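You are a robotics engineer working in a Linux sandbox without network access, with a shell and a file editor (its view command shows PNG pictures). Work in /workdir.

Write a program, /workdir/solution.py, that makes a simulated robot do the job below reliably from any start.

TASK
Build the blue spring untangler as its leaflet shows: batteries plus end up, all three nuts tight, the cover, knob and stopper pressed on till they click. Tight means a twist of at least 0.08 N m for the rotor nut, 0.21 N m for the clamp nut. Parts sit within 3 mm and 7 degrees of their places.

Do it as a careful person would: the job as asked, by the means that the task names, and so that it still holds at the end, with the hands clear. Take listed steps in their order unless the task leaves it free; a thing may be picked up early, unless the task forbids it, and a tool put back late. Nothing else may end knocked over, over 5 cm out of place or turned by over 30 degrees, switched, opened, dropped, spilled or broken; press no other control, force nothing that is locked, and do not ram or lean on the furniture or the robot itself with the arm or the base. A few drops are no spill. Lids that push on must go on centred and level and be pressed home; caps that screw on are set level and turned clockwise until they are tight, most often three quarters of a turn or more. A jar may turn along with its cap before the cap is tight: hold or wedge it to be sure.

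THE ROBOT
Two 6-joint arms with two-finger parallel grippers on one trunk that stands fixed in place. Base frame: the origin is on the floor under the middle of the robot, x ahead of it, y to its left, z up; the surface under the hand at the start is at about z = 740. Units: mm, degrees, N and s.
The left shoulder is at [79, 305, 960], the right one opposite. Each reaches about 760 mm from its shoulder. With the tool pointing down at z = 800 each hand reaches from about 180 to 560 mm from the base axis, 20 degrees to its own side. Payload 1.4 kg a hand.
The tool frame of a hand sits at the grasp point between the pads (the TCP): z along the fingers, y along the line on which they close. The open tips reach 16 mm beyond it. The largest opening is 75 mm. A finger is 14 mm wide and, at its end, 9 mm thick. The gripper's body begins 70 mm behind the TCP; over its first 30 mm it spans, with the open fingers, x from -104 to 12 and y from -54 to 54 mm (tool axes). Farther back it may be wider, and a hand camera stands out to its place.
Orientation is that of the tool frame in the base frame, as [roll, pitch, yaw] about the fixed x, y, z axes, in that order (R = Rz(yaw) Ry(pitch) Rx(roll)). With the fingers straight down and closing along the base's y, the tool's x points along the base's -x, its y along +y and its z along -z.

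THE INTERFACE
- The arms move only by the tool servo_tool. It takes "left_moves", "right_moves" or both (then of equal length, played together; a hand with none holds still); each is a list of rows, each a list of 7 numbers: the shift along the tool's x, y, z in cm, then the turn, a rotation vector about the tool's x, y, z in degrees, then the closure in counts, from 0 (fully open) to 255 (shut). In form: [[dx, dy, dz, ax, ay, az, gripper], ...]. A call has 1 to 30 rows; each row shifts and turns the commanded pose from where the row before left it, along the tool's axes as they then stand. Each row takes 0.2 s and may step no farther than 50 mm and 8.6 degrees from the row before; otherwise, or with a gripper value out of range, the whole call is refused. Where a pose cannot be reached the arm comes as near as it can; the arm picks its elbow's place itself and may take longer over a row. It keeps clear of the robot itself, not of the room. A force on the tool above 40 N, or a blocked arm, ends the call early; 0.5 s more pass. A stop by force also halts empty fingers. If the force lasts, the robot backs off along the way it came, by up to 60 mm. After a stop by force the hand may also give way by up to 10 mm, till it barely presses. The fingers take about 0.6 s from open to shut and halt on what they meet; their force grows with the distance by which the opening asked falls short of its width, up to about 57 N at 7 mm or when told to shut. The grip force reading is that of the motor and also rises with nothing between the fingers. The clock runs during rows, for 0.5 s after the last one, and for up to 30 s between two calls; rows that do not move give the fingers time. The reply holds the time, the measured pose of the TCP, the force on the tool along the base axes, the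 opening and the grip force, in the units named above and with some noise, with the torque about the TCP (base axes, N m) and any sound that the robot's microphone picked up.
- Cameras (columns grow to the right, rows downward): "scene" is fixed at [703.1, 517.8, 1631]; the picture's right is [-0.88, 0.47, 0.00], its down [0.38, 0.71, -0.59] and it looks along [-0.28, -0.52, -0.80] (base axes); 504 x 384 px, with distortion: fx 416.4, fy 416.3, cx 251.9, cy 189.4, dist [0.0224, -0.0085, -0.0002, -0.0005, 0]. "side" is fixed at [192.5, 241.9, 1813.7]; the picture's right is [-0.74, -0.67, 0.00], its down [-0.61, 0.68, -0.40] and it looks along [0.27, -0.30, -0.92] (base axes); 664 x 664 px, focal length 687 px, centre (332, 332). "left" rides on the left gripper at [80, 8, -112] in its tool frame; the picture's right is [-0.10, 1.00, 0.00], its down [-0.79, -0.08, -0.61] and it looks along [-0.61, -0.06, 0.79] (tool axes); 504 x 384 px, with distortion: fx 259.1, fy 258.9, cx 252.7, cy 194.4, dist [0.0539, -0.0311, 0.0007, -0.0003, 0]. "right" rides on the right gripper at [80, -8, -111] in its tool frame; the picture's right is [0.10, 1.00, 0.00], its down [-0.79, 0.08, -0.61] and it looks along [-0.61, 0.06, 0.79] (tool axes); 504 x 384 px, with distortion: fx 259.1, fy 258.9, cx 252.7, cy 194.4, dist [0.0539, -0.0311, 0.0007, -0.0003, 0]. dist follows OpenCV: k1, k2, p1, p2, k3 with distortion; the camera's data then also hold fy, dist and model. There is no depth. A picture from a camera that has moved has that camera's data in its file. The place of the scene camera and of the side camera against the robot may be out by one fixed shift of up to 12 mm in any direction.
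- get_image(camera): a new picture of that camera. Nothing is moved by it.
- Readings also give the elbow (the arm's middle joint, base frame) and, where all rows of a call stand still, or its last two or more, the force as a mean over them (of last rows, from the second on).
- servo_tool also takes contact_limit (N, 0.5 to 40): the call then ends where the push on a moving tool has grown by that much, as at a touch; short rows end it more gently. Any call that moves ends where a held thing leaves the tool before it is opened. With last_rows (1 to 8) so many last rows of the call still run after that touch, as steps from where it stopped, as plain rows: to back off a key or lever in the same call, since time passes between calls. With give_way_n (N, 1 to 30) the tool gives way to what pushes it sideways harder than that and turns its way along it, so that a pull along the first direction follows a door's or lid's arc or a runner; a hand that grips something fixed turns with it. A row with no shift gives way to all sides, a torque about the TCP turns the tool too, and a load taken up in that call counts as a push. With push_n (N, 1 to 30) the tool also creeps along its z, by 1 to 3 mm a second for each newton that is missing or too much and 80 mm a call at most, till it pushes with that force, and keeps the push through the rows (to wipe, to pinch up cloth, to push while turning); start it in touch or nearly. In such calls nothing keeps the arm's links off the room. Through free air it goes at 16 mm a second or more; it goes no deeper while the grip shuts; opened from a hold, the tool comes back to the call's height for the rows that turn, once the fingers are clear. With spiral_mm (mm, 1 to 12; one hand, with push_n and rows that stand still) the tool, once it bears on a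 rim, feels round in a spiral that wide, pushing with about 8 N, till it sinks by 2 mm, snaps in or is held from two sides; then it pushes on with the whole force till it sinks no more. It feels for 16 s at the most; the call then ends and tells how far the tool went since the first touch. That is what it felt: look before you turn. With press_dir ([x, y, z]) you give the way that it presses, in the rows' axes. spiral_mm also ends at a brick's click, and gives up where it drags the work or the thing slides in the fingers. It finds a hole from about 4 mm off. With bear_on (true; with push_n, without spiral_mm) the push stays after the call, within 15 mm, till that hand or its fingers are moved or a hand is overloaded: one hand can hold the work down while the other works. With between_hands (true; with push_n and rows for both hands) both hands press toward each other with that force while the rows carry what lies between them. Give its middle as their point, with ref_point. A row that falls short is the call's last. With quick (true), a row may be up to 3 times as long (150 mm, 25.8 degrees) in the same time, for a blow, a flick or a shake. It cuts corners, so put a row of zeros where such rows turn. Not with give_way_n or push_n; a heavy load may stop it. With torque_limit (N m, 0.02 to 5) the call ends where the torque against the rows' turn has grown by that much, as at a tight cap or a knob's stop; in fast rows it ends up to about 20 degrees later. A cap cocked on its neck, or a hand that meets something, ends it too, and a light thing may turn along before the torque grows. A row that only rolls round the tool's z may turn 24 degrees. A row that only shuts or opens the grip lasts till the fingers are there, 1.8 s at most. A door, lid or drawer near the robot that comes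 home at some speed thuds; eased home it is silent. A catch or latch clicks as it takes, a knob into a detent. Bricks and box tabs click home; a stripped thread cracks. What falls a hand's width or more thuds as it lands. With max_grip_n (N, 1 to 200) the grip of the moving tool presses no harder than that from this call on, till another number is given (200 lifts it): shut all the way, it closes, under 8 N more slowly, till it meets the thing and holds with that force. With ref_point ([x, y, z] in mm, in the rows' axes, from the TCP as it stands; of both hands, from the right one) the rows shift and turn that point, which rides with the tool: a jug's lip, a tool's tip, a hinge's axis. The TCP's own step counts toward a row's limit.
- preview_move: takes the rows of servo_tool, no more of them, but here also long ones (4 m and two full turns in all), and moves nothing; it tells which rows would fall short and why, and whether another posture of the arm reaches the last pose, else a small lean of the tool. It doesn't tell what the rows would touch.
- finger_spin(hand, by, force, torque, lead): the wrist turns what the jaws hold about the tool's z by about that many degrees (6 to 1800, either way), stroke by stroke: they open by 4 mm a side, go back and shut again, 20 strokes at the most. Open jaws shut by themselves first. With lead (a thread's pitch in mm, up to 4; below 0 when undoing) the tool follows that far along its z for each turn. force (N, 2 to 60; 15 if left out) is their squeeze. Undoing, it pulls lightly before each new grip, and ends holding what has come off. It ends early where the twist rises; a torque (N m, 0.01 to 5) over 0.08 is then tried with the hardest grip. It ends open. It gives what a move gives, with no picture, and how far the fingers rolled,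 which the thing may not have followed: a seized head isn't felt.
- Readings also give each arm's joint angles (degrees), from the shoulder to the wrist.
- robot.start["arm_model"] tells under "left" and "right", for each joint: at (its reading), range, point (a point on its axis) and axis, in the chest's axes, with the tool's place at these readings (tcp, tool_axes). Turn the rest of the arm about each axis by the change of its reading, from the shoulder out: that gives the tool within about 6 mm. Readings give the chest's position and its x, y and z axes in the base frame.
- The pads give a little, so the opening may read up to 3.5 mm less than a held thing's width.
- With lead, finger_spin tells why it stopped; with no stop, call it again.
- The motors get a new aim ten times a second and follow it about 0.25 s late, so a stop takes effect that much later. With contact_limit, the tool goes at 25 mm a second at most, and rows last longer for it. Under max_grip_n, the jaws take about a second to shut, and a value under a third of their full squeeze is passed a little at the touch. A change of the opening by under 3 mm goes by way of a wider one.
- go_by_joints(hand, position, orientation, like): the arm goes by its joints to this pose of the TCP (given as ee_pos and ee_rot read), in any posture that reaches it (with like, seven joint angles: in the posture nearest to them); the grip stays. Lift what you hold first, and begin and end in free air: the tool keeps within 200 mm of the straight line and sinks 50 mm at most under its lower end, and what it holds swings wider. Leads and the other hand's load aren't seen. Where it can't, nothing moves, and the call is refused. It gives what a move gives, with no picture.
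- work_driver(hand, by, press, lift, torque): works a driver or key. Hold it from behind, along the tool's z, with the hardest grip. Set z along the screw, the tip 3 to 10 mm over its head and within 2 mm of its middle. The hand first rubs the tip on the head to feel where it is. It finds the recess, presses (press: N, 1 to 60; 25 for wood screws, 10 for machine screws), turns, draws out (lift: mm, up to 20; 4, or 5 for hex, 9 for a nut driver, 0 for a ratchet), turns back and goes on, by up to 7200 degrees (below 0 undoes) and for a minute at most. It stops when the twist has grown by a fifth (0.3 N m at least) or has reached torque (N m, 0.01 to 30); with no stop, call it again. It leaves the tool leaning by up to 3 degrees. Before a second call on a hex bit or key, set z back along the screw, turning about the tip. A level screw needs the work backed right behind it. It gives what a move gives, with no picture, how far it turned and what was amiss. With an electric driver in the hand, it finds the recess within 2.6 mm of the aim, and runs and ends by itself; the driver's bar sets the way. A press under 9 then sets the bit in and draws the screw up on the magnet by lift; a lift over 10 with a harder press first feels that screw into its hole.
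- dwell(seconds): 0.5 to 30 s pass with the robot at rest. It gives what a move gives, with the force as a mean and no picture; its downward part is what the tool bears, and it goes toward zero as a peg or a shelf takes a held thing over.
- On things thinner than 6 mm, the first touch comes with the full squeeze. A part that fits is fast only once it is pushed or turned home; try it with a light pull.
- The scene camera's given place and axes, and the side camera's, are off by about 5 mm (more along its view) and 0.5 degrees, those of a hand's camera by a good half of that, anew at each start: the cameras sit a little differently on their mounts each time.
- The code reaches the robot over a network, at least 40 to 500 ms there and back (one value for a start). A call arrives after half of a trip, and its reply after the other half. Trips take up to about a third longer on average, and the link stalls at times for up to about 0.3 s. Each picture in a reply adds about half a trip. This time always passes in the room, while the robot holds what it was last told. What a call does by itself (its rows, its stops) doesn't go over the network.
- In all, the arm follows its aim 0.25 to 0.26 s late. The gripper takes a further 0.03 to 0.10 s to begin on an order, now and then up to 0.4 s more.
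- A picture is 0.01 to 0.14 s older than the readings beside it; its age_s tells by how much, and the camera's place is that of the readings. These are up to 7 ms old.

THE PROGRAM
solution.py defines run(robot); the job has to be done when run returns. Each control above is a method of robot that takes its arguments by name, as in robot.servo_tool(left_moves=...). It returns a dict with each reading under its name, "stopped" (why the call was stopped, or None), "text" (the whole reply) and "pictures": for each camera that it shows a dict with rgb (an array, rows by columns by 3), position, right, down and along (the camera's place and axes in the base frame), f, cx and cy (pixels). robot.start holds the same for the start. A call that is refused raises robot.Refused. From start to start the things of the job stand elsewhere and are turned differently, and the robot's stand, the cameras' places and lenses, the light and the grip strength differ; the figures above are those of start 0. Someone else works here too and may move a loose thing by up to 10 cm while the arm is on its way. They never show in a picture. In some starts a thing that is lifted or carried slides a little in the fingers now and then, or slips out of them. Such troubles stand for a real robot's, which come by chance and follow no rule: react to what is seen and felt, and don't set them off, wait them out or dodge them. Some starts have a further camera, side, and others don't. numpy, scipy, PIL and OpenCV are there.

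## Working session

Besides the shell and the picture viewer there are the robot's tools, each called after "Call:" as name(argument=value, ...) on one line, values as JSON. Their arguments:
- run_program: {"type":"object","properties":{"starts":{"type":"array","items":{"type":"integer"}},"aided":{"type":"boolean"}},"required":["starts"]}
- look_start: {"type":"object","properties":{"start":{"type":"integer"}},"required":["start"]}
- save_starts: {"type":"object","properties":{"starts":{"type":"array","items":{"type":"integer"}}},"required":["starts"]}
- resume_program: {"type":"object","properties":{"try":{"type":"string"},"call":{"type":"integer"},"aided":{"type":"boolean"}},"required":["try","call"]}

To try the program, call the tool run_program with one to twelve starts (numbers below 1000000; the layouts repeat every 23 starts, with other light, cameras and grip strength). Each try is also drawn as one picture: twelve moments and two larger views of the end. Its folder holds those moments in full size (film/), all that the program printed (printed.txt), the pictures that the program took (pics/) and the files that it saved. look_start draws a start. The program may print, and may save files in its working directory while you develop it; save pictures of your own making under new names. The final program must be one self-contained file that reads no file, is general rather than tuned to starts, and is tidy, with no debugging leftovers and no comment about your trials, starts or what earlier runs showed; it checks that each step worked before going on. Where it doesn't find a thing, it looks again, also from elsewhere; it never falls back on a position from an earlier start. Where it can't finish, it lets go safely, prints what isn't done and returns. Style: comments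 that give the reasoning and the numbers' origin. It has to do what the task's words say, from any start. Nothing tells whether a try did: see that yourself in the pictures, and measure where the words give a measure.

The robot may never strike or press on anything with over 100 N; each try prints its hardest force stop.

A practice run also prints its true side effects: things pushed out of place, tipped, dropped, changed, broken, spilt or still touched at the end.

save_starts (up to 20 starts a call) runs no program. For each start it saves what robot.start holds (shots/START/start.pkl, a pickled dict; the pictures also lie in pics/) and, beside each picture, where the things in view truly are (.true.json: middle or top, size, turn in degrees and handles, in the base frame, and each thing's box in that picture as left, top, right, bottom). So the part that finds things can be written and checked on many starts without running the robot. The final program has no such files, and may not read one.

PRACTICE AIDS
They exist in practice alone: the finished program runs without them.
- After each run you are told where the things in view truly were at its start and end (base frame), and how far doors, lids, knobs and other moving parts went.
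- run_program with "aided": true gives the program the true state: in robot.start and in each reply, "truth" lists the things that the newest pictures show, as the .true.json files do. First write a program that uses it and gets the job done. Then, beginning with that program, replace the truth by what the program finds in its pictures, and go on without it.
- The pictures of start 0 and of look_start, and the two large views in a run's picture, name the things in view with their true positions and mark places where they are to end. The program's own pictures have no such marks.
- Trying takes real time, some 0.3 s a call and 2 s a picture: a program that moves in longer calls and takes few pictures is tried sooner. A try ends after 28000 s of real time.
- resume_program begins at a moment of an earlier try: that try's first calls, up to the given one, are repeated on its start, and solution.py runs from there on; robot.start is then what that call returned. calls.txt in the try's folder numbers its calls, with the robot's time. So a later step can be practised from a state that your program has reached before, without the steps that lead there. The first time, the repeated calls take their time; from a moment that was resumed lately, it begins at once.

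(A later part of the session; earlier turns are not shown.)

```bash
cd /workdir && cat src/5_*.py
```

```text
# ---------------------------------------------------------------- what goes where

class Step:
    """One part's place. depth: how far it goes down from where it first could catch on something.

    on: the step whose part carries this one. click: it is pressed home. pitch and torque: it is screwed down.
    beside: it comes down this far beside its seat (along x), where it would graze a taller part.
    part is what has been let go in the seat. home: it has clicked, or a nut has been run down; tight comes last.
    """

    def __init__(self, kind, x, y, z, depth, on=None, click=False, pitch=0.0, torque=0.0, beside=0.0):
        self.kind, self.seat, self.depth, self.beside = kind, shift(x, y, z), depth, beside
        self.on, self.click, self.pitch, self.torque = on, click, pitch, torque
        self.part, self.home, self.tight = None, not (pitch or click), not pitch

    def undo(self):
        """What is in the seat counts as a loose part again."""
        self.part.fitted, self.part = False, None
        self.home = self.home and not self.pitch

    def clicked(self):
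        return self.click and self.home

    def done(self):
        return bool(self.part and self.part.fitted and self.home)

    def has(self, part):
        """Whether the part is in this seat, rightly or not."""
        return part.kind is self.kind and norm((part.T - self.seat)[:3, 3] * [1, 1, 0.4]) < 10


def leaflet_steps():
    """In the leaflet's order; of two like parts the farther goes first, so that the nearer doesn't hide its place."""
    rotor, plate = Step(ROTOR, 0, 0, HOUSING + 9.9, 8.9), Step(PLATE, 0, 0, HOUSING + 59.6, 26.4)
    hopper = Step(HOPPER, 0, 0, HOUSING + 60.7, 7.8, plate)
    return [*[Step(CELL, CELLS[0] + x, CELLS[1], DECK, 32.7) for x in (16, -16)],
            Step(DIAL, *KNOB, 29, 8.9, click=True), Step(COVER, *CELLS, 35.6, 7.1, click=True),
            Step(SPACER, 0, 0, HOUSING, 18.8), rotor, Step(ROTOR_NUT, 0, 0, HOUSING + 18.8, 12.1, pitch=1, torque=0.08),
            *[Step(PEG, 0, y, HOUSING + 18.8, 6.9, rotor) for y in (SOCKET, -SOCKET)],
            Step(BIN, CUP, 0, DECK + 1, 3.8), Step(DRUM, 0, 0, HOUSING, 18.8), Step(SLIDE, CHUTE, 0, HOUSING, 7.3, beside=-4), plate,
            *[Step(CLAMP_NUT, 0, y, HOUSING + 68.5, 17.5, pitch=1.25, torque=0.21) for y in (POST, -POST)],
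            hopper, Step(STOPPER, 0, 0, HOUSING + 96.7, 6, hopper, click=True)]


class Part:
    """A part as last seen; T is its pose in the frame of the untangler's base."""

    def __init__(self, kind, T):
        self.kind, self.T, self.fitted = kind, T, False

    def points(self):
        return move(self.T, self.kind.points)

    def middle(self):
        return move(self.T, self.kind.middle)

    def gap(self, other):
        return cKDTree(self.points()).query(other.points())[0].min()

    def poses(self):
        """Either end of a lying peg may become its top."""
        return [self.T] + [self.T @ up(PEG.height) @ OVER] * (self.kind is PEG and lean(self.T) > 10)


# ---------------------------------------------------------------- grips
# A grip is a heading about the part's z and an angle about the line on which the fingers close (0: from
# straight above). The steps are finer near the steepest angles at which the hand still clears the table.

ANGLES = np.r_[-180:-50:10, -50:-30:4, -30:40:5, 40:66:3, 70:80:5, 80:180:10]
RISE = 45.0  # a hand comes straight down this far: more than the deepest seat and the tallest part above a grip


def holds(kind, angle, rest):
    """Tool poses on a part at this angle, the longest hold first, and what each costs.

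    The tips stay above the kind's floor, and 2 mm over the table that the part lies on in the pose rest;
    for a part as thin as a peg they brush it.
    Of like holds, the one in the middle of the fingertip keeps the rest of the hand farthest off.
    """
    R = Ry(-angle) @ DOWN
    x, z = np.meshgrid(np.arange(-18, 18.1), np.arange(kind.zone[0] - 15, kind.zone[1] + 15))
    at = np.c_[x.ravel(), np.zeros(x.size), z.ravel()]
    tips = at[:, None] + move(R, [(7, 0, 16), (-7, 0, 16)])
    low = 0.2 if kind.radius < 5 else 2
    at = at[(move(rest, tips)[..., 2].min(1) >= low) & ((tips[..., 2].min(1) >= kind.floor) | (abs(angle) > 35 and lean(rest) > 10))]
    on_pad = (np.linspace(*kind.zone, 12)[:, None] * [0, 0, 1] - at[:, None]) @ R[:3, :3]
    inside = np.minimum(7 - np.abs(on_pad[..., 0]), np.minimum(16 - on_pad[..., 2], on_pad[..., 2] + 6))
    hold = np.clip(inside / 4, 0, 1).mean(1) * np.ptp(kind.zone)
    order = np.argsort(0.05 * norm(on_pad.mean(1) - [0, 0, 10]) - hold)[:(hold > 1.5).sum()]
    G = np.tile(R, (len(order), 1, 1))
    G[:, :3, 3] = at[order]
    return G, 6 / np.maximum(hold[order], 1)


class Grips:
    """Every grip that a part offers as it lies: the fingers must close nearly level.

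    G is the tool's pose on the held part and reach its pose before the fingers close. They differ only for
    the makeshift grips, which are drawn at random: off centre, with the tips alone, or askew so that the
    closing fingers turn the part into line.
    """

    known = {}

    def __init__(self, kind, T, makeshift=False):
        rest, rows, rng = kind.resting(pose(T[:3, :3], 0)), [], np.random.default_rng(0)
        for heading, width in kind.widths.items():
            if abs((rest @ Rz(heading))[2, 1]) > 0.08 + 0.05 * (kind is SLIDE):
                continue
            for k in np.flatnonzero((rest @ Rz(heading) @ Ry(-ANGLES))[:, 2, 2] > 0.15):
                over = Rz(heading) @ shift(-math.copysign(kind.wall, ANGLES[k]) * (heading % 180 > 0), 0, 0)
                key = kind.name, k, tuple(np.round((rest @ over)[2] * [10, 10, 10, 1]))
                    self.known[key] = holds(kind, ANGLES[k], rest @ over)
                if len(self.known[key][1]):
                    rows.append((over, heading * 100 + k, width, *self.known[key]))
        grips = [(over @ G[0],) * 2 + (key, width, width, cost[0]) for over, key, width, G, cost in rows]
        for _ in range(4000 * makeshift * bool(rows)):
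            over, _, width, G, cost = rows[rng.integers(len(rows))]
            i, (along, yaw, roll) = int(len(cost) * rng.random() ** 2), rng.uniform(-1, 1, 3)
            held = over @ shift(along * kind.flat, 0, 0) @ G[i]
            yaw *= 5 if len(kind.widths) > 6 and lean(T) < 10 else 30
            roll *= 20 * (kind.radius < 15) * rng.integers(2)
            pivot = pose(np.c_[np.cross(held[:3, 1], rest[2, :3]), held[:3, 1], rest[2, :3]], move(held, [0, 0, 9]))
            skew = pivot @ Rz(yaw) @ Rx(roll) @ np.linalg.inv(pivot)
            askew = math.radians(math.hypot(yaw * (abs(yaw) > 5 or len(kind.widths) <= 6), roll))
            grips.append((held, skew @ held, 0, width, (width + 18 * math.sin(askew)) / math.cos(askew),
                          2 + cost[i] + 12 * askew + along ** 2))
        grips = grips or [(np.eye(4), np.eye(4), 0, 0, 0, np.inf)]
        self.G, self.reach, self.key, self.width, self.span, self.cost = (np.array(c) for c in zip(*grips))

    def only(self, rows):
        other = copy.copy(self)
        other.__dict__ = {name: column[rows] for name, column in vars(self).items()}
        return other


class Site:
    """What each grip G costs an arm with the part at each of the poses; the way is checked only when asked.

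    Pairs of a pose and a grip with the same key put the hand in the same place.
    """

    def __init__(self, arm, kind, poses, G, widths, obstacles, keys=None):
        self.arm, self.kind, self.poses = arm, kind, np.reshape(poses, (-1, 4, 4))
        self.obstacles = obstacles[cKDTree(self.poses[:, :3, 3]).query(obstacles, distance_upper_bound=240)[0] < 240]
        shape = len(self.poses), len(G)
        _, first, slot = np.unique(np.arange(np.prod(shape)) if keys is None else keys, True, True)
        self.pose, grip = np.unravel_index(first, shape)
        self.slot, self.width, self.tools = slot.reshape(shape), widths[grip], self.poses[self.pose] @ G[grip]
        height = self.tools[:, 2]
        body = (height[:, :3] @ HAND_CORNERS.T).min(1) + height[:, 3]
        tips = 16 * height[:, 2] - np.abs(height[:, 0]) * 7 - np.abs(height[:, 1]) * (self.width / 2 + 12) + height[:, 3]
        self.opening, self.lowest = np.full(len(first), np.nan), np.minimum(body, tips)
        self.cost = np.where((body < TABLE + 3) | (tips < TABLE - 0.5), np.inf, crowding((body - TABLE) / 3))
        # at 10 degrees of tilt a push straight down puts no moment on the soft wrist
        self.cost += ((np.degrees(np.arcsin(-height[:, 0])) - 10) / 30) ** 2
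        k = np.flatnonzero(np.isfinite(self.cost))
        self.cost[k] += np.maximum(*(strain(arm.joints(up(z) @ self.tools[k])) for z in (0, RISE)))

    def check(self, k):
        """Choose the opening that leaves most room on the way straight down, and add the cost of what it leaves."""
        to_tool, width = inv(self.tools[k]), self.width[k]
        way = np.array([0, 9, 22, RISE])[:, None, None] * [0, 0, 1]
        own = (move(self.poses[self.pose[k]], self.kind.points) - way).reshape(-1, 3)
        best, self.opening[k] = 0, 0
        if width < 69 and hand_gap(move(to_tool, own), width + 4, width + 4) > 0.2:
            P = (self.obstacles[self.obstacles[:, 2] > self.lowest[k] - 8] - way).reshape(-1, 3)
            P = move(to_tool, P[P[:, 2] > self.lowest[k] - 8])
            for play in (8, 5, 3, 2):
                opening = min(width + 2 * play, 74)
                room = min(hand_gap(P, width, opening), play)
                if room > best:
                    best, self.opening[k] = room, opening
                if room >= play - 1 or room + play < 2.5:
                    break
        self.cost[k] += crowding(best) if best > 0.5 else np.inf

    def cheapest(self, extra, count=1):
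        """The grips that cost least here, with what each costs besides."""
        while True:
            total = self.cost[self.slot[0]] + extra
            rows = [k for k in np.argsort(total)[:count] if total[k] < 60]
            fresh = [k for k in self.slot[0, rows] if np.isnan(self.opening[k])]
            if not fresh:
                return rows, total[rows]
            for k in fresh:
                self.check(k)


def crowding(room):
    """Cost of passing this close (mm); the hand's place is good to about 1.5 mm."""
    return (np.maximum(5.5 - room, 0) / 1.5) ** 2 + 10 * np.maximum(1.8 - room, 0) ** 2


class Carry:
    """The cheapest way for one arm to take a part from one site to another; cost is infinite if there is none."""

    def __init__(self, grips, start, end, worst, extra=0.0):
        self.cost, self.arm = np.inf, start.arm
        while True:
            total = grips.cost + start.cost[start.slot] + end.cost[end.slot] + extra
            k, grip = np.unravel_index(np.argmin(total), total.shape)
            a, b = start.slot[0, grip], end.slot[k, grip]
            if not total[k, grip] < worst:
                return
            if np.isnan(start.opening[a]):
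                start.check(a)
            elif np.isnan(end.opening[b]):
                end.check(b)
            else:
                break
        self.cost, self.G, self.reach, self.width = total[k, grip], grips.G[grip], grips.reach[grip], grips.width[grip]
        self.start, self.end, self.opening, self.release = start.poses[0], end.poses[k], start.opening[a], end.opening[b]


def symmetries(kind):
    return np.arange(0, 360, 360 // kind.fold if kind.fold else 10)


class Bench:
    """Everything on the table, and the search for ways to move the parts about on it.

    All is kept in the frame of the untangler's base. That is loose; room is where this frame lay at first.
    """

    HULL, STORES, SHEET, ROBOT = BASE.points(3.5), FURNITURE.points(7), LEAFLET.points(9), KEEP_OFF.points(12)
    DIRECT = 9  # a dearer carry is worth setting the part down on the way

    def __init__(self, belief, arms):
        self.belief, self.arms, self.parts, self.steps = belief, arms, [], leaflet_steps()
        self.room, self.leaflet, self.failed = np.eye(4), LEAFLET_PLACE, []

    def world(self, T):
        return self.belief.base() @ T

    def rebase(self, before):
        """The base has left the pose before; what is not fixed to it has stayed where it was."""
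        back = inv(self.belief.base()) @ before
        self.room, self.leaflet = back @ self.room, back @ self.leaflet
        for part in self.parts:
            part.T = part.T if part.fitted else back @ part.T

    def missing(self):
        kinds = [step.kind for step in self.steps]
        return [kind for kind in dict.fromkeys(kinds) if kinds.count(kind) > sum(part.kind is kind for part in self.parts)]

    def obstacles(self, *without, parts=None, hull=HULL):
        clouds = [hull, move(self.room, self.STORES), move(self.leaflet @ shift(-3, 0, 0), self.SHEET)]
        clouds += [part.points() for part in (self.parts if parts is None else parts) if part not in without]
        return np.vstack([move(self.belief.base(), np.vstack(clouds)), self.ROBOT])

    def seat(self, step):
        """A seat that another part provides goes with that part as it was seen to lie, level."""
        if not step.on or not step.on.part:
            return step.seat
        T = step.on.part.T
        yaw = wrap(bearing(T[:, 0]), 180) if step.on.kind.fold else 0
        return shift(*T[:2, 3], 0) @ Rz(yaw) @ step.seat

    def wariness(self, tools):
        """Tool poses like those at which something went wrong cost more."""
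        return sum(6 * np.exp(-norm((tools - tool)[:, :3].reshape(-1, 12) * ([3, 3, 3, 0.05] * 3))) for tool in self.failed)

    def wary(self, sites):
        for site in sites:
            site.cost += self.wariness(site.tools)
        return sites

    def sites(self, part, T, grips, obstacles):
        """For each arm, the site where the part is taken up."""
        return self.wary([Site(arm, part.kind, self.world(T), grips.reach, grips.span, obstacles) for arm in self.arms])

    def ends(self, kind, T, grips, obstacles, turns):
        keys = (turns[:, None] * 100 + grips.key) % 36000
        return self.wary([Site(arm, kind, self.world(T) @ Rz(turns), grips.G, grips.width, obstacles, keys) for arm in self.arms])

    @staticmethod
    def carry(grips, starts, ends, worst):
        best = None
        for start, end in zip(starts, ends):
            way = Carry(grips, start, end, worst)
            if way.cost < worst:
                best, worst = way, way.cost
        return best

    def taking(self, part, obstacles):
        """What it costs at best to take the part up where it lies."""
        grips = Grips(part.kind, part.T)
        return min(min(site.cheapest(grips.cost)[1], default=np.inf) for site in self.sites(part, part.T, grips, obstacles))

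    def spots(self, part, obstacles):
        """Free places on the table: the easiest, and the easiest for the left arm, the right, and both."""
        x, y = np.meshgrid(np.arange(BENCH[0] + 30, 120, 12), np.arange(BENCH[2] + 50, BENCH[3] - 50, 12))
        grid = move(self.room, np.c_[x.ravel(), y.ravel(), np.zeros(x.size)])
        room = cKDTree(obstacles[:, :2]).query(move(self.belief.base(), grid)[:, :2])[0] - part.kind.radius
        reach = np.array([norm(move(self.belief.base(), grid)[:, :2] - shoulder(arm.side)[:2]) for arm in self.arms])
        cost = (np.maximum(45 - room, 0) / 10) ** 2 + np.where((room < 12) | (norm(grid - part.T[:3, 3]) < 5), np.inf, 0)
        found = []
        for distance in (reach.min(0), *reach, reach.max(0)):
            k = np.argmin(cost + ((distance - 390) / 60) ** 2)
            if np.isfinite(cost[k]):
                found.append(shift(*grid[k]))
                cost[norm(grid - grid[k]) < 40] = np.inf
        return found

    def pedestal(self, part):
        """The top of the closed battery cover: from there a small part can be taken with the hand nearly level,
        which on the table its camera forbids, and only so does a hand from afar get between the posts."""
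        free = part.kind.radius < 25 and lean(part.T) < 10 and norm(part.T[:2, 3] - CELLS) > 20
        return [shift(-5, 8, COVER.height) @ step.seat for step in self.steps if free and step.kind is COVER and step.part]

    def detour(self, part, T, seat, obstacles, worst):
        """The first carry of the best way that stands the part on a free spot and goes on from there to the seat."""
        kind, best, stands = part.kind, None, [np.eye(4)]
        grips, standing = Grips(kind, T), Grips(kind, np.eye(4))
        starts, seats = self.sites(part, T, grips, obstacles), self.ends(kind, seat, standing, obstacles, symmetries(kind))
        if lean(T) > 10:
            # the hand can't tilt through quite a right angle, but a part let go leaning by 7 degrees stands up
            stands.append(kind.resting(twist(np.r_[0, 0, 0, unit(np.cross(T[2, :3], [0, 0, 1])) * math.radians(7)])))
        for spot in self.spots(part, obstacles) + self.pedestal(part):
            there = self.sites(Part(kind, spot), spot, standing, obstacles) if kind.fold == 0 else None
            for stand in stands:
                turns = symmetries(kind) if lean(stand) < 1 else np.array([0])
                for yaw in (0,) if len(turns) > 6 else range(0, 360 // len(turns), 20):
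                    then = spot @ Rz(yaw)
                    onward = self.carry(standing, there or self.sites(Part(kind, then), then, standing, obstacles),
                                        seats, worst - 1)
                    first = onward and self.carry(grips, starts, self.ends(kind, then @ stand, grips, obstacles, turns),
                                                  worst - onward.cost)
                    if first:
                        best, worst = first, first.cost + onward.cost
            if worst < 7:
                break
        return best

    def aside(self, part, obstacles, *keep_free):
        """A carry to an easy spot by whatever grip is to be had; the part stays lying as it lies.

        One that lies on its side is laid so that the hand can come at it from both ends.
        """
        best, worst, spots = None, 60, self.spots(part, np.vstack([obstacles, *keep_free]))
        for T in part.poses() if spots else ():
            rest, grips = part.kind.resting(pose(T[:3, :3], 0)), Grips(part.kind, T, makeshift=True)
            poses = np.array([self.world(spot) @ Rz(yaw) @ rest for spot in spots for yaw in range(0, 360, 15)])
            for k, start in enumerate(self.sites(part, T, grips, obstacles)):
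                few = grips.only(start.cheapest(grips.cost, 8)[0])
                if len(few.G):
                    out = unit(poses[:, :2, 3] - shoulder(start.arm.side)[:2])
                    way = Carry(few, self.sites(part, T, few, obstacles)[k],
                                Site(start.arm, part.kind, poses, few.G, few.width, obstacles), worst,
                                4 * ((poses[:, :2, 2] * out).sum(1)[:, None] - 0.4 * (lean(rest) > 10)) ** 2)
                    if way.cost < worst:
                        best, worst = way, way.cost
        return best

    def burden(self, part):
        """A loose part that stands on this one or hangs over it."""
        mine = part.points()
        for other in self.parts:
            if other is not part and not other.fitted and norm(other.T[:2, 3] - part.T[:2, 3]) < 100:
                gap = other.points()[::2, None] - mine[::2]
                if np.any((norm(gap[..., :2]) < 2.5) & (gap[..., 2] > 0)) and other.middle()[2] > part.middle()[2] + 6:
                    return other
        return None

    def plan(self, part, step):
        """The next carry on the way to this step: the part to carry, the carry, and whether it ends in the seat."""
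        kind, obstacles, seat, above = part.kind, self.obstacles(part), self.seat(step), self.burden(part)
        if above:
            return above, self.aside(above, self.obstacles(above)), False
        ways = []
        for T in part.poses():
            grips = Grips(kind, T)
            direct = self.carry(grips, self.sites(part, T, grips, obstacles),
                                self.ends(kind, seat, grips, obstacles, symmetries(kind)), 45)
            if direct and direct.cost < self.DIRECT:
                return part, direct, True
            first = self.detour(part, T, seat, obstacles, direct.cost - 3 if direct else 45)
            ways += [(first.cost, part, first, False)] if first else [(direct.cost, part, direct, True)] if direct else []
        if not ways or self.taking(part, obstacles) > 14:
            # it is hard to get at: a makeshift grip may do better, above all once a neighbour is out of the way
            for other in [part] + [other for other in self.parts if other is not part and not other.fitted and part.gap(other) < 60]:
                freed = self.aside(part, self.obstacles(part, other))
                way = freed and (freed if other is part else self.aside(other, self.obstacles(other)))
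                ways += [(freed.cost + 4 + (other is not part) * (2 + way.cost / 2), other, way, False)] if way else []
        return min(ways, key=lambda way: way[0], default=(0, part, None, False))[1:]

    def swing(self, step):
        """For turning a nut: the arm, the grip, the opening, and the headings of a stroke, clockwise."""
        seat, obstacles, grips, best = self.seat(step), self.obstacles(step.part), Grips(step.kind, np.eye(4)), (np.inf,)
        grips, turns = grips.only(grips.key < 100), np.arange(0, 360, 5)
        for arm in self.arms:
            site, = self.wary([Site(arm, step.kind, self.world(seat) @ Rz(turns), grips.G, grips.width, obstacles)])
            for span in (120, 90, 70, 60, 50, 40, 30):
                while True:
                    windows = site.slot[(np.arange(72)[:, None] + np.arange(span // 5 + 1)) % 72]
                    total = site.cost[windows].max(1) + grips.cost + 300 / span  # short strokes take time
                    first, grip = np.unravel_index(np.argmin(total), total.shape)
                    fresh = [k for k in windows[first, :, grip] if np.isnan(site.opening[k])]
                    if not fresh or not total[first, grip] < best[0]:
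                        break
                    site.check(fresh[len(fresh) // 2])
                if total[first, grip] < best[0]:
                    best = (total[first, grip], arm, grips.G[grip], site.opening[windows[first, :, grip]].min(),
                            turns[first] + np.linspace(span, 0, 1 + math.ceil(span / 7.6)))
        if best[0] == np.inf:
            raise Setback(f'no way to turn the {step.kind.name}')
        return best[1:]

    def shut_in(self):
        """A loose part between the base and the leaflet, where the posts keep every hand from it."""
        for part in self.parts:
            if not part.fitted and part.T[0, 3] > 40 and abs(part.T[1, 3]) < 120 and not any(step.has(part) for step in self.steps):
                if self.taking(part, self.obstacles(parts=[other for other in self.parts if other.fitted])) > 11:
                    return part
        return None

    def slide(self, part):
        """The best shift of the base to free such a part, the space that it sweeps, and the parts that stand in that.

        It ends 38 mm from where it stood at first, toward the robot, which keeps it within 5 cm of its place.
        """
        plans = []
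        for heading in range(130, 211, 20):
            way = move(self.room @ Rz(heading), [38, 0, 0]) * [1, 1, 0]
            swept = np.vstack([self.HULL + way / 2, self.HULL + way])
            near = cKDTree(swept[:, :2])
            hit = [other for other in self.parts if not other.fitted and other is not part and near.query(other.points()[:, :2])[0].min() < 10]
            plans.append((self.taking(part, self.obstacles(parts=[], hull=self.HULL + way)) + 5 * len(hit), way, swept, hit))
        return min(plans, key=lambda plan: plan[0])[1:]

    def hauling(self, way):
        """The carry that takes the base by its handle along this way."""
        grips, rest = Grips(HANDLE, np.eye(4)), self.HULL[(np.abs(self.HULL - HANDLE_PLACE[:3, 3]).max(1) > 29) | (self.HULL[:, 2] < DECK + 1)]
        starts = self.sites(Part(HANDLE, HANDLE_PLACE), HANDLE_PLACE, grips, self.obstacles(hull=rest))
        ends = self.ends(HANDLE, shift(*way) @ HANDLE_PLACE, grips, self.obstacles(hull=rest + way), np.array([0]))
        return self.carry(grips, starts, ends, 45)

    def hemmed_in(self):
        """A loose part that would be much harder to take once the steps before its own are done."""
        built, loose = [], [part for part in self.parts if not part.fitted]
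        for step in self.steps:
            for part in loose if not step.part else ():
                if part.kind is step.kind and norm(part.T[:2, 3]) < 200:
                    if self.taking(part, self.obstacles(parts=built)) > self.taking(part, self.obstacles(part)) + 5:
                        return part
            built.append(step.part or Part(step.kind, step.seat))
        return None
```

```bash
cd /workdir && cat src/6_*.py
```

```text
# ---------------------------------------------------------------- looking and getting about

MARGIN = 30.0  # kept in free air, where an arm trails its aim and sags by up to a centimetre


def union(meshes):
    return sum(meshes[1:], meshes[0])


class Workshop(Bench):
    """The bench with the two arms: pictures that correct the belief, and ways through the air.

    focus is the part that the belief follows; holder is the arm that has it, if any. fallen lists the kinds of
    which one has been dropped: only such a part is ever taken to lie upside down. aimed is the tool pose at
    which a hand was last sent to work.
    """

    LEVEL = pose([[0, 0, 1], [1, 0, 0], [0, 1, 0]], 0)  # a hand's camera hangs upside down

    def __init__(self, robot):
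        belief = Belief('base', 'part', *[(hand, what) for hand in ('left', 'right') for what in ('offsets', 'mount', 'play')])
        super().__init__(belief, [Arm(robot, belief, hand, self.listen) for hand in ('left', 'right')])
        self.robot, self.focus, self.holder, self.offset, self.aimed = robot, None, None, np.eye(4), None
        self.surveyed, self.base_seen, self.in_sight, self.fallen = False, False, False, []

    def listen(self, reply, near):
        """A snap is the nearest part that could click doing so; a pop is the nearest that had clicked coming loose."""
        for sound in re.findall('snap|pop', str(reply.get('heard'))):
            steps = [step for step in self.steps if step.click and step.home == (sound == 'pop')]
            if sound == 'snap':
                steps = [step for step in steps if step.part or self.focus and self.focus.kind is step.kind]
            if steps:
                min(steps, key=lambda step: norm(self.world(step.seat)[:3, 3] - near)).home = sound == 'snap'

    def other(self, arm):
        return self.arms[arm is self.arms[0]]

    def attend(self, part, mm, degrees):
        """Follow a part that rests somewhere, known this well along and about the base's axes."""
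        middle = shift(*part.middle())
        self.focus, self.holder, self.offset = part, None, inv(middle) @ part.T
        turns = part.kind.fold or lean(part.T) % 170 > 10
        self.belief.reset('part', middle, spread(mm, degrees * np.array([1, 1, 1 if turns else 0.01])))

    def anchor(self, q=None):
        return (self.holder.tool(q) if self.holder else self.belief['base']) @ self.belief['part'] @ self.offset

    def placed(self):
        """The pose of the part in focus in the base's frame, brought up to date."""
        self.focus.T = inv(self.belief.base()) @ self.anchor().T
        return self.focus.T

    def built(self):
        return union([BASE] + [part.kind.mesh.at(part.T) for part in self.parts if part.fitted and part is not self.focus])

    def loose(self, *without):
        if self.focus:
            self.placed()
        return [part.kind.mesh.at(self.world(part.T)) for part in self.parts
                if part not in without and (not part.fitted or part is self.focus)]

    def observe(self, view, mesh, anchor, others, least=0.5):
        """Fit a mesh, whose pose anchor() estimates, among the other meshes; learn from the fit if it is good."""
        def predict():
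            return view.arm.camera(view.q).inv() @ anchor()

        expected, scene = predict().T, Scene(union(others).at(inv(view.arm.camera(view.q).T)))
        doubt = self.belief.doubt(predict()) + spread(0.25, 0.15)
        corners = mesh.V[::1 + len(mesh.V) // 12]
        moved = [view.pixel(move(expected @ twist(x), corners)) for x in np.vstack([np.zeros(6), np.linalg.cholesky(doubt).T])]
        pixels = np.median(norm(norm(np.array(moved[1:]) - moved[0]).T))
        starts = [expected]
        if pixels > 4:
            reach = int(min(3 * pixels, 80))
            starts += [best_shift(view, mesh, Rz(roll) @ expected, reach, scene) for roll in ((-4, 0, 4) if pixels > 12 else (0,))]
        sigmas = (4, 3, 2, 1.5, 1, 0.7) if pixels > 4 else (3, 2, 1.2, 0.7) if pixels > 1.8 else (2, 1.4, 1, 0.7)
        step = 3.0 if len(mesh.V) > 600 else 2.0
        fit = max((Fit(view, mesh, expected, doubt, scene, start, sigmas, step) for start in starts), key=lambda fit: fit.proof)
        fit.good = fit.share >= least and fit.count >= 20
        if fit.good:
            self.belief.learn(predict, fit, doubt)
            view.T = view.arm.camera(view.q).T
        return fit

    def second_guess(self, name, doubt, observe):
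        """Fit again with this much more doubt about a thing that may have slid; the doubt stays only if the fit is good."""
        known = self.belief.P.copy()
        self.belief.blur(name, doubt)
        fit = observe()
        self.belief.P = self.belief.P if fit.good else known
        return fit

    def see_base(self, view):
        """Where the base does not fit, it may have slid; that is believed only if it then fits much better."""
        def observe(least):
            return self.observe(view, self.built(), lambda: self.belief['base'], others, least)

        before, others = self.belief.base(), self.loose() + [arm.mesh() for arm in self.arms]
        fit = observe(0.45 if self.surveyed else 0.5)
        if self.surveyed and not fit.good and fit.count > 200:
            fit = self.second_guess('base', spread((6, 6, 0), (0, 0, 3)), lambda: observe(max(fit.share + 0.12, 0.5)))
        if self.surveyed:
            self.rebase(before)
        return fit

    def see_focus(self, view, least=0.55):
        others = self.loose(self.focus) + [self.built().at(self.belief.base())] + [arm.mesh() for arm in self.arms]
        fit = self.observe(view, self.focus.kind.mesh, self.anchor, others, least)
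        self.placed()
        return fit

    def see_fingers(self, view):
        arm = view.arm
        return self.observe(view, fingers(arm.width), arm.tool, [PALM.at(arm.tool().T)])

    def look(self, arm, least=0.55):
        """A picture of the part in focus; whether that was where it should be, or had only slid in the fingers.

        Among the leaflet's print, two thirds of a small part's edges can be found by chance; a slide must do better.
        """
        view = arm.view()
        self.base_seen = self.see_base(view).good
        fit = self.see_focus(view, least)
        self.in_sight = fit.count >= 20
        if self.holder and self.in_sight and fit.share < 0.65:
            return self.second_guess('part', spread((5, 0.2, 5), (0.5, 6, 0.5)),
                                     lambda: self.see_focus(view, max(fit.share + 0.2, 0.69))).good or fit.good
        return fit.good

    def cargo(self, arm, q):
        """Points of the arm at the reading q, with what it holds."""
        if arm is not self.holder:
            return arm.points(q)
        return np.vstack([arm.points(q), move(self.anchor(q).T, self.focus.kind.points[::4])])

    def clearance(self, arm, *postures):
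        """A function of the arm's reading: its distance from the room, and from the other arm in those postures.

        The other arm counts 35 mm larger, since the robot keeps a distance of its own. While a part is missing,
        it might stand anywhere.
        """
        floor = TABLE + max((kind.height for kind in self.missing()), default=0)
        room = cKDTree(self.obstacles(self.focus if self.holder else None))
        mates = [cKDTree(self.cargo(self.other(arm), q)) for q in postures if np.isfinite(q).all()]

        def gap(q):
            P = self.cargo(arm, q)
            return min([P[:, 2].min() - floor, room.query(P, distance_upper_bound=70)[0].min()]
                       + [mate.query(P, distance_upper_bound=105)[0].min() - 35 for mate in mates])

        return gap

    def way_up(self, arm, q, margin=MARGIN):
        """Readings from q straight up until the hand is that far from all things, or else to where it is farthest."""
        gap, T = self.clearance(arm), arm.tool(q).T
        way, gaps = [q], [gap(q)]
        for higher in arm.joints(np.array([up(z) @ T for z in range(10, 200, 10)])):
            if gaps[-1] >= margin or np.isinf(strain(higher)):
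                break
            way.append(higher)
            gaps.append(gap(higher))
        return way[:1 + np.argmax(gaps + 0.3 * np.arange(len(gaps)))]

    def route(self, arm, start, goal, margin, tries=0):
        """Postures through which to go, as low as keeps the margin, and the share of the margin that they keep.

        Where an end has less room than that, the way need only gain room as it leaves it. If no plain way
        will do, the corners of the best are shaken at random, so many times.
        """
        def raised(q, level):
            while forward(arm.side, q)[2, 3] < level and q[1] > -40:
                q = np.minimum(q + [0, -2, 0, 2, 0, 0], np.maximum(HIGHEST - 5, q))
            return q

        def better(best, via):
            corners, kept = [start, *via, goal], 1
            way = [np.linspace(a, b, 2 + int((np.abs(b - a) / [1.5, 1.5, 2.5, 4, 4, 8]).max()))[1:] for a, b in zip(corners, corners[1:])]
            for q in rng.permutation(np.vstack(way)):
                kept = min(kept, gap(q) / min(margin, *(at_ends + 2 * np.maximum(np.abs(q - ends).max(1) - 2.5, 0))))
                if kept <= best[0]:
                    return best
            return kept, via

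        gap, ends, best = self.clearance(arm, self.other(arm).q), np.array([start, goal]), (-np.inf, [])
        at_ends, rng = np.array([np.clip(gap(q), 3, margin) * 0.9 for q in ends]), np.random.default_rng(0)
        tucked = [np.array([q[0], -5, 105, 55, q[4] / 2, q[5]]) for q in ends]
        for middle in ([], tucked):
            for level in (0, 830, 880, 930, 980, 1040):
                best = best if best[0] >= 1 else better(best, [raised(start, level), *middle, raised(goal, level)])
        for _ in range(tries):
            if best[0] < 0.9:
                via = best[1] + rng.normal(0, 9, (len(best[1]), 6)) * (rng.random((len(best[1]), 1)) < 0.5)
                best = better(best, list(via)) if np.isfinite(strain(via)).all() else best
        return best[0], [q for before, q in zip([start] + best[1], best[1]) if min(norm(q - before), norm(q - goal)) > 0.1]

    def travel(self, arm, goal, then=None, margin=MARGIN, within=None):
        """Go to the reading goal, first straight up out of any tight place, and with a pause at each corner.

        The other arm makes room if it is in the way, there or at the reading then.
        """
        if not np.isfinite(goal).all():
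            raise Setback('out of reach')
        mate, out = self.other(arm), self.way_up(arm, arm.q, margin)
        near = cKDTree(mate.points())
        crowded = min(near.query(self.cargo(arm, q))[0].min() for q in (goal, goal if then is None else then)) < 60
        kept, via = (0, []) if crowded else self.route(arm, out[-1], goal, margin)
        if kept < 0.9:
            if mate is not self.holder:
                self.park(mate)
            kept, via = self.route(arm, out[-1], goal, margin, 300)
        if kept < 0.6:
            self.aimed = arm.tool(goal if then is None else then).T
            raise Setback('no free way')
        way = arm.shaken([q + arm.sag for q in out], [0] + [1.4] * len(out))[1:]
        way += [q for corner in out[1:][-1:] + via for q in (corner, corner)]
        pace = 0.75 if arm is self.holder else 1.0
        if within:
            arm.settle(goal, within, way, pace)
        else:
            arm.send(way + [goal, goal], pace)

    def come_over(self, arm, T, height=RISE):
        """Go to at least this height over the tool pose T, and higher until there is room all round; returns how high."""
        if not np.isfinite(arm.joints(up(height) @ T)).all():
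            raise Setback('out of reach')
        self.aimed, way = T, self.way_up(arm, arm.joints(up(height) @ T))
        self.travel(arm, way[-1], arm.joints(T), within=4)
        return height + 10 * (len(way) - 1)

    def withdraw(self, arm):
        """Straight up, until there is room all round, or as far as the arm reaches."""
        way = arm.joints(np.array([up(z) @ arm.tool().T for z in np.linspace(0, RISE, 9)]))
        way = [arm.q] + list(way[np.isfinite(way).all(1)][1:])
        way += self.way_up(arm, way[-1])[1:]
        arm.settle(way[-1], 5, arm.shaken(way[1:], [1.4] * (len(way) - 2)))

    @staticmethod
    def parking(arm):
        return np.array([45 * arm.side, -10, 100, 60, 0, 0])

    def park(self, arm):
        goal = self.parking(arm)
        if np.abs(arm.q - goal).max() > 5:
            out = self.way_up(arm, arm.q)
            via = out[-1:] + self.route(arm, out[-1], goal, MARGIN, 300)[1]
            arm.send(arm.shaken(out, [1.4] * len(out))[1:] + [q for corner in via for q in (corner, corner)] + [goal])

    def vantage(self, arm, points, elevations, distances, unlike=(), postures=(), margin=MARGIN, worst=np.inf):
        """The cost and the reading of the best place from which to see the points (world).

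        It should look along none of the directions unlike, and keep clear of the other arm in those postures.
        The points are put 22 degrees off the camera's axis, in the middle of what the fingers leave free.
        """
        target = points.mean(0)
        azimuth, elevation, distance, roll = (x.ravel() for x in np.meshgrid(
            bearing(target - shoulder(arm.side)) + np.arange(-120, 121, 15), elevations, distances, (-45, -20, 0, 20, 45)))
        sight = Rz(azimuth) @ Ry(elevation)
        cameras = sight @ self.LEVEL @ Rz(roll) @ Rx(-22)
        cameras[:, :3, 3] = target - distance[:, None] * sight[:, :3, 0]
        tools = cameras @ inv(arm.lens)
        q = arm.joints(tools)
        cost = strain(q) + (distance / 120) ** 2 + np.abs(elevation - elevations[0]) / 15 + self.wariness(tools)
        cost += np.nan_to_num(np.abs(q - arm.q)).sum(1) / 200
        for direction in unlike:
            cost += 5 * (sight[:, :3, 0] @ unit(direction)) ** 4
        for x in postures:
            cost[cKDTree(self.cargo(self.other(arm), x)).query(tools[:, :3, 3])[0] < margin + 50] = np.inf
        gap, best = self.clearance(arm, *postures), (worst, None)
        things = union([self.built().at(self.belief.base())] + self.loose(self.focus) + [self.other(arm).mesh(x) for x in postures[:1]])
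        for k in np.argsort(cost)[:250]:
            if cost[k] >= best[0]:
                break
            room = gap(q[k])
            if room >= margin:
                P = move(inv(cameras[k]), points)
                hidden = np.mean((1 - Scene(things.at(inv(cameras[k]))).cast(P)[1]) * P[:, 2] > 3)
                total = cost[k] + 8 * hidden + max(1 - (room - margin) / 15, 0)
                best = (total, q[k]) if total < best[0] else best
        return best

    def spot_base(self, picture):
        """The base's pose from a fixed camera, or None: the largest patches of its blue, then the shape's edges."""
        view, fits = View(picture), []
        hue, saturation, _ = cv2.split(cv2.cvtColor(view.rgb, cv2.COLOR_RGB2HSV))
        blue = cv2.morphologyEx(((hue > 95) & (hue < 112) & (saturation > 70)).astype(np.uint8), cv2.MORPH_OPEN, np.ones((5, 5)))
        _, _, stats, centres = cv2.connectedComponentsWithStats(blue)
        mesh = self.built()
        for k in 1 + np.argsort(-stats[1:, 4])[:2]:
            for yaw in (0, -10, 10, -20, 20, -30, 30):
                middle = view.on_plane(centres[k], TABLE + 30)[0]
                T = inv(view.T) @ shift(*middle[:2], TABLE) @ Rz(yaw) @ shift(33, -28, 0)
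                fits.append(Fit(view, mesh, T, spread((30, 30, 5), (0.5, 0.5, 8)), None,
                                best_shift(view, mesh, T, 12), (2, 1.2, 1, 0.7), 2.0))
        fit = max(fits, key=lambda fit: fit.proof, default=None)
        if fit and fit.share > 0.52:
            T = view.T @ fit.T
            return shift(*T[:2, 3], TABLE) @ Rz(bearing(T[:, 0]))
        return None

    def find_base(self):
        """To within 15 mm, which is how well the fixed cameras' places are known; if need be with the arms drawn back."""
        pictures = self.robot.start['pictures']
        T = self.spot_base(pictures['scene'])
        for arm in self.arms if T is None else ():
            arm.send([np.array([arm.q[0], -10, 100, 60, 0, 0]), self.parking(arm)])
        for camera in ('scene', 'side'):
            if T is None and camera in pictures:
                T = self.spot_base(self.robot.get_image(camera=camera)['pictures'][camera])
        if T is None:
            raise Hopeless('the base is not to be seen')
        self.belief.reset('base', T, spread((15, 15, 0), (0, 0, 2)))

    def calibrate(self, arm, prepare):
        """Pictures of the base from several sides, and of the fingers at several openings, tell the arm's errors.

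        Until the first of them the hand may be 40 mm off, so it keeps well away.
        """
        points, sights, good = move(self.belief.base(), BASE.points(40)), [], []
        for opening, elevations in zip((75, 20, 48, 75, 30, 75, 60), ((55,), (35,), (60,), (40,)) * 2):
            margin = MARGIN if good else 65
            arm.opening = opening
            q = self.vantage(arm, points, elevations + (45,), (270, 330, 400), sights, margin=margin)[1]
            self.travel(arm, q, margin=margin)
            view = arm.view()
            self.see_fingers(view)
            good += [prepare(view)] if self.see_base(view).good else []
            sights.append(points.mean(0) - view.T[:3, 3])
            if len(good) == 4:
                return good[1:]
        raise Setback(f'the {arm.hand} camera does not make out the base')
```

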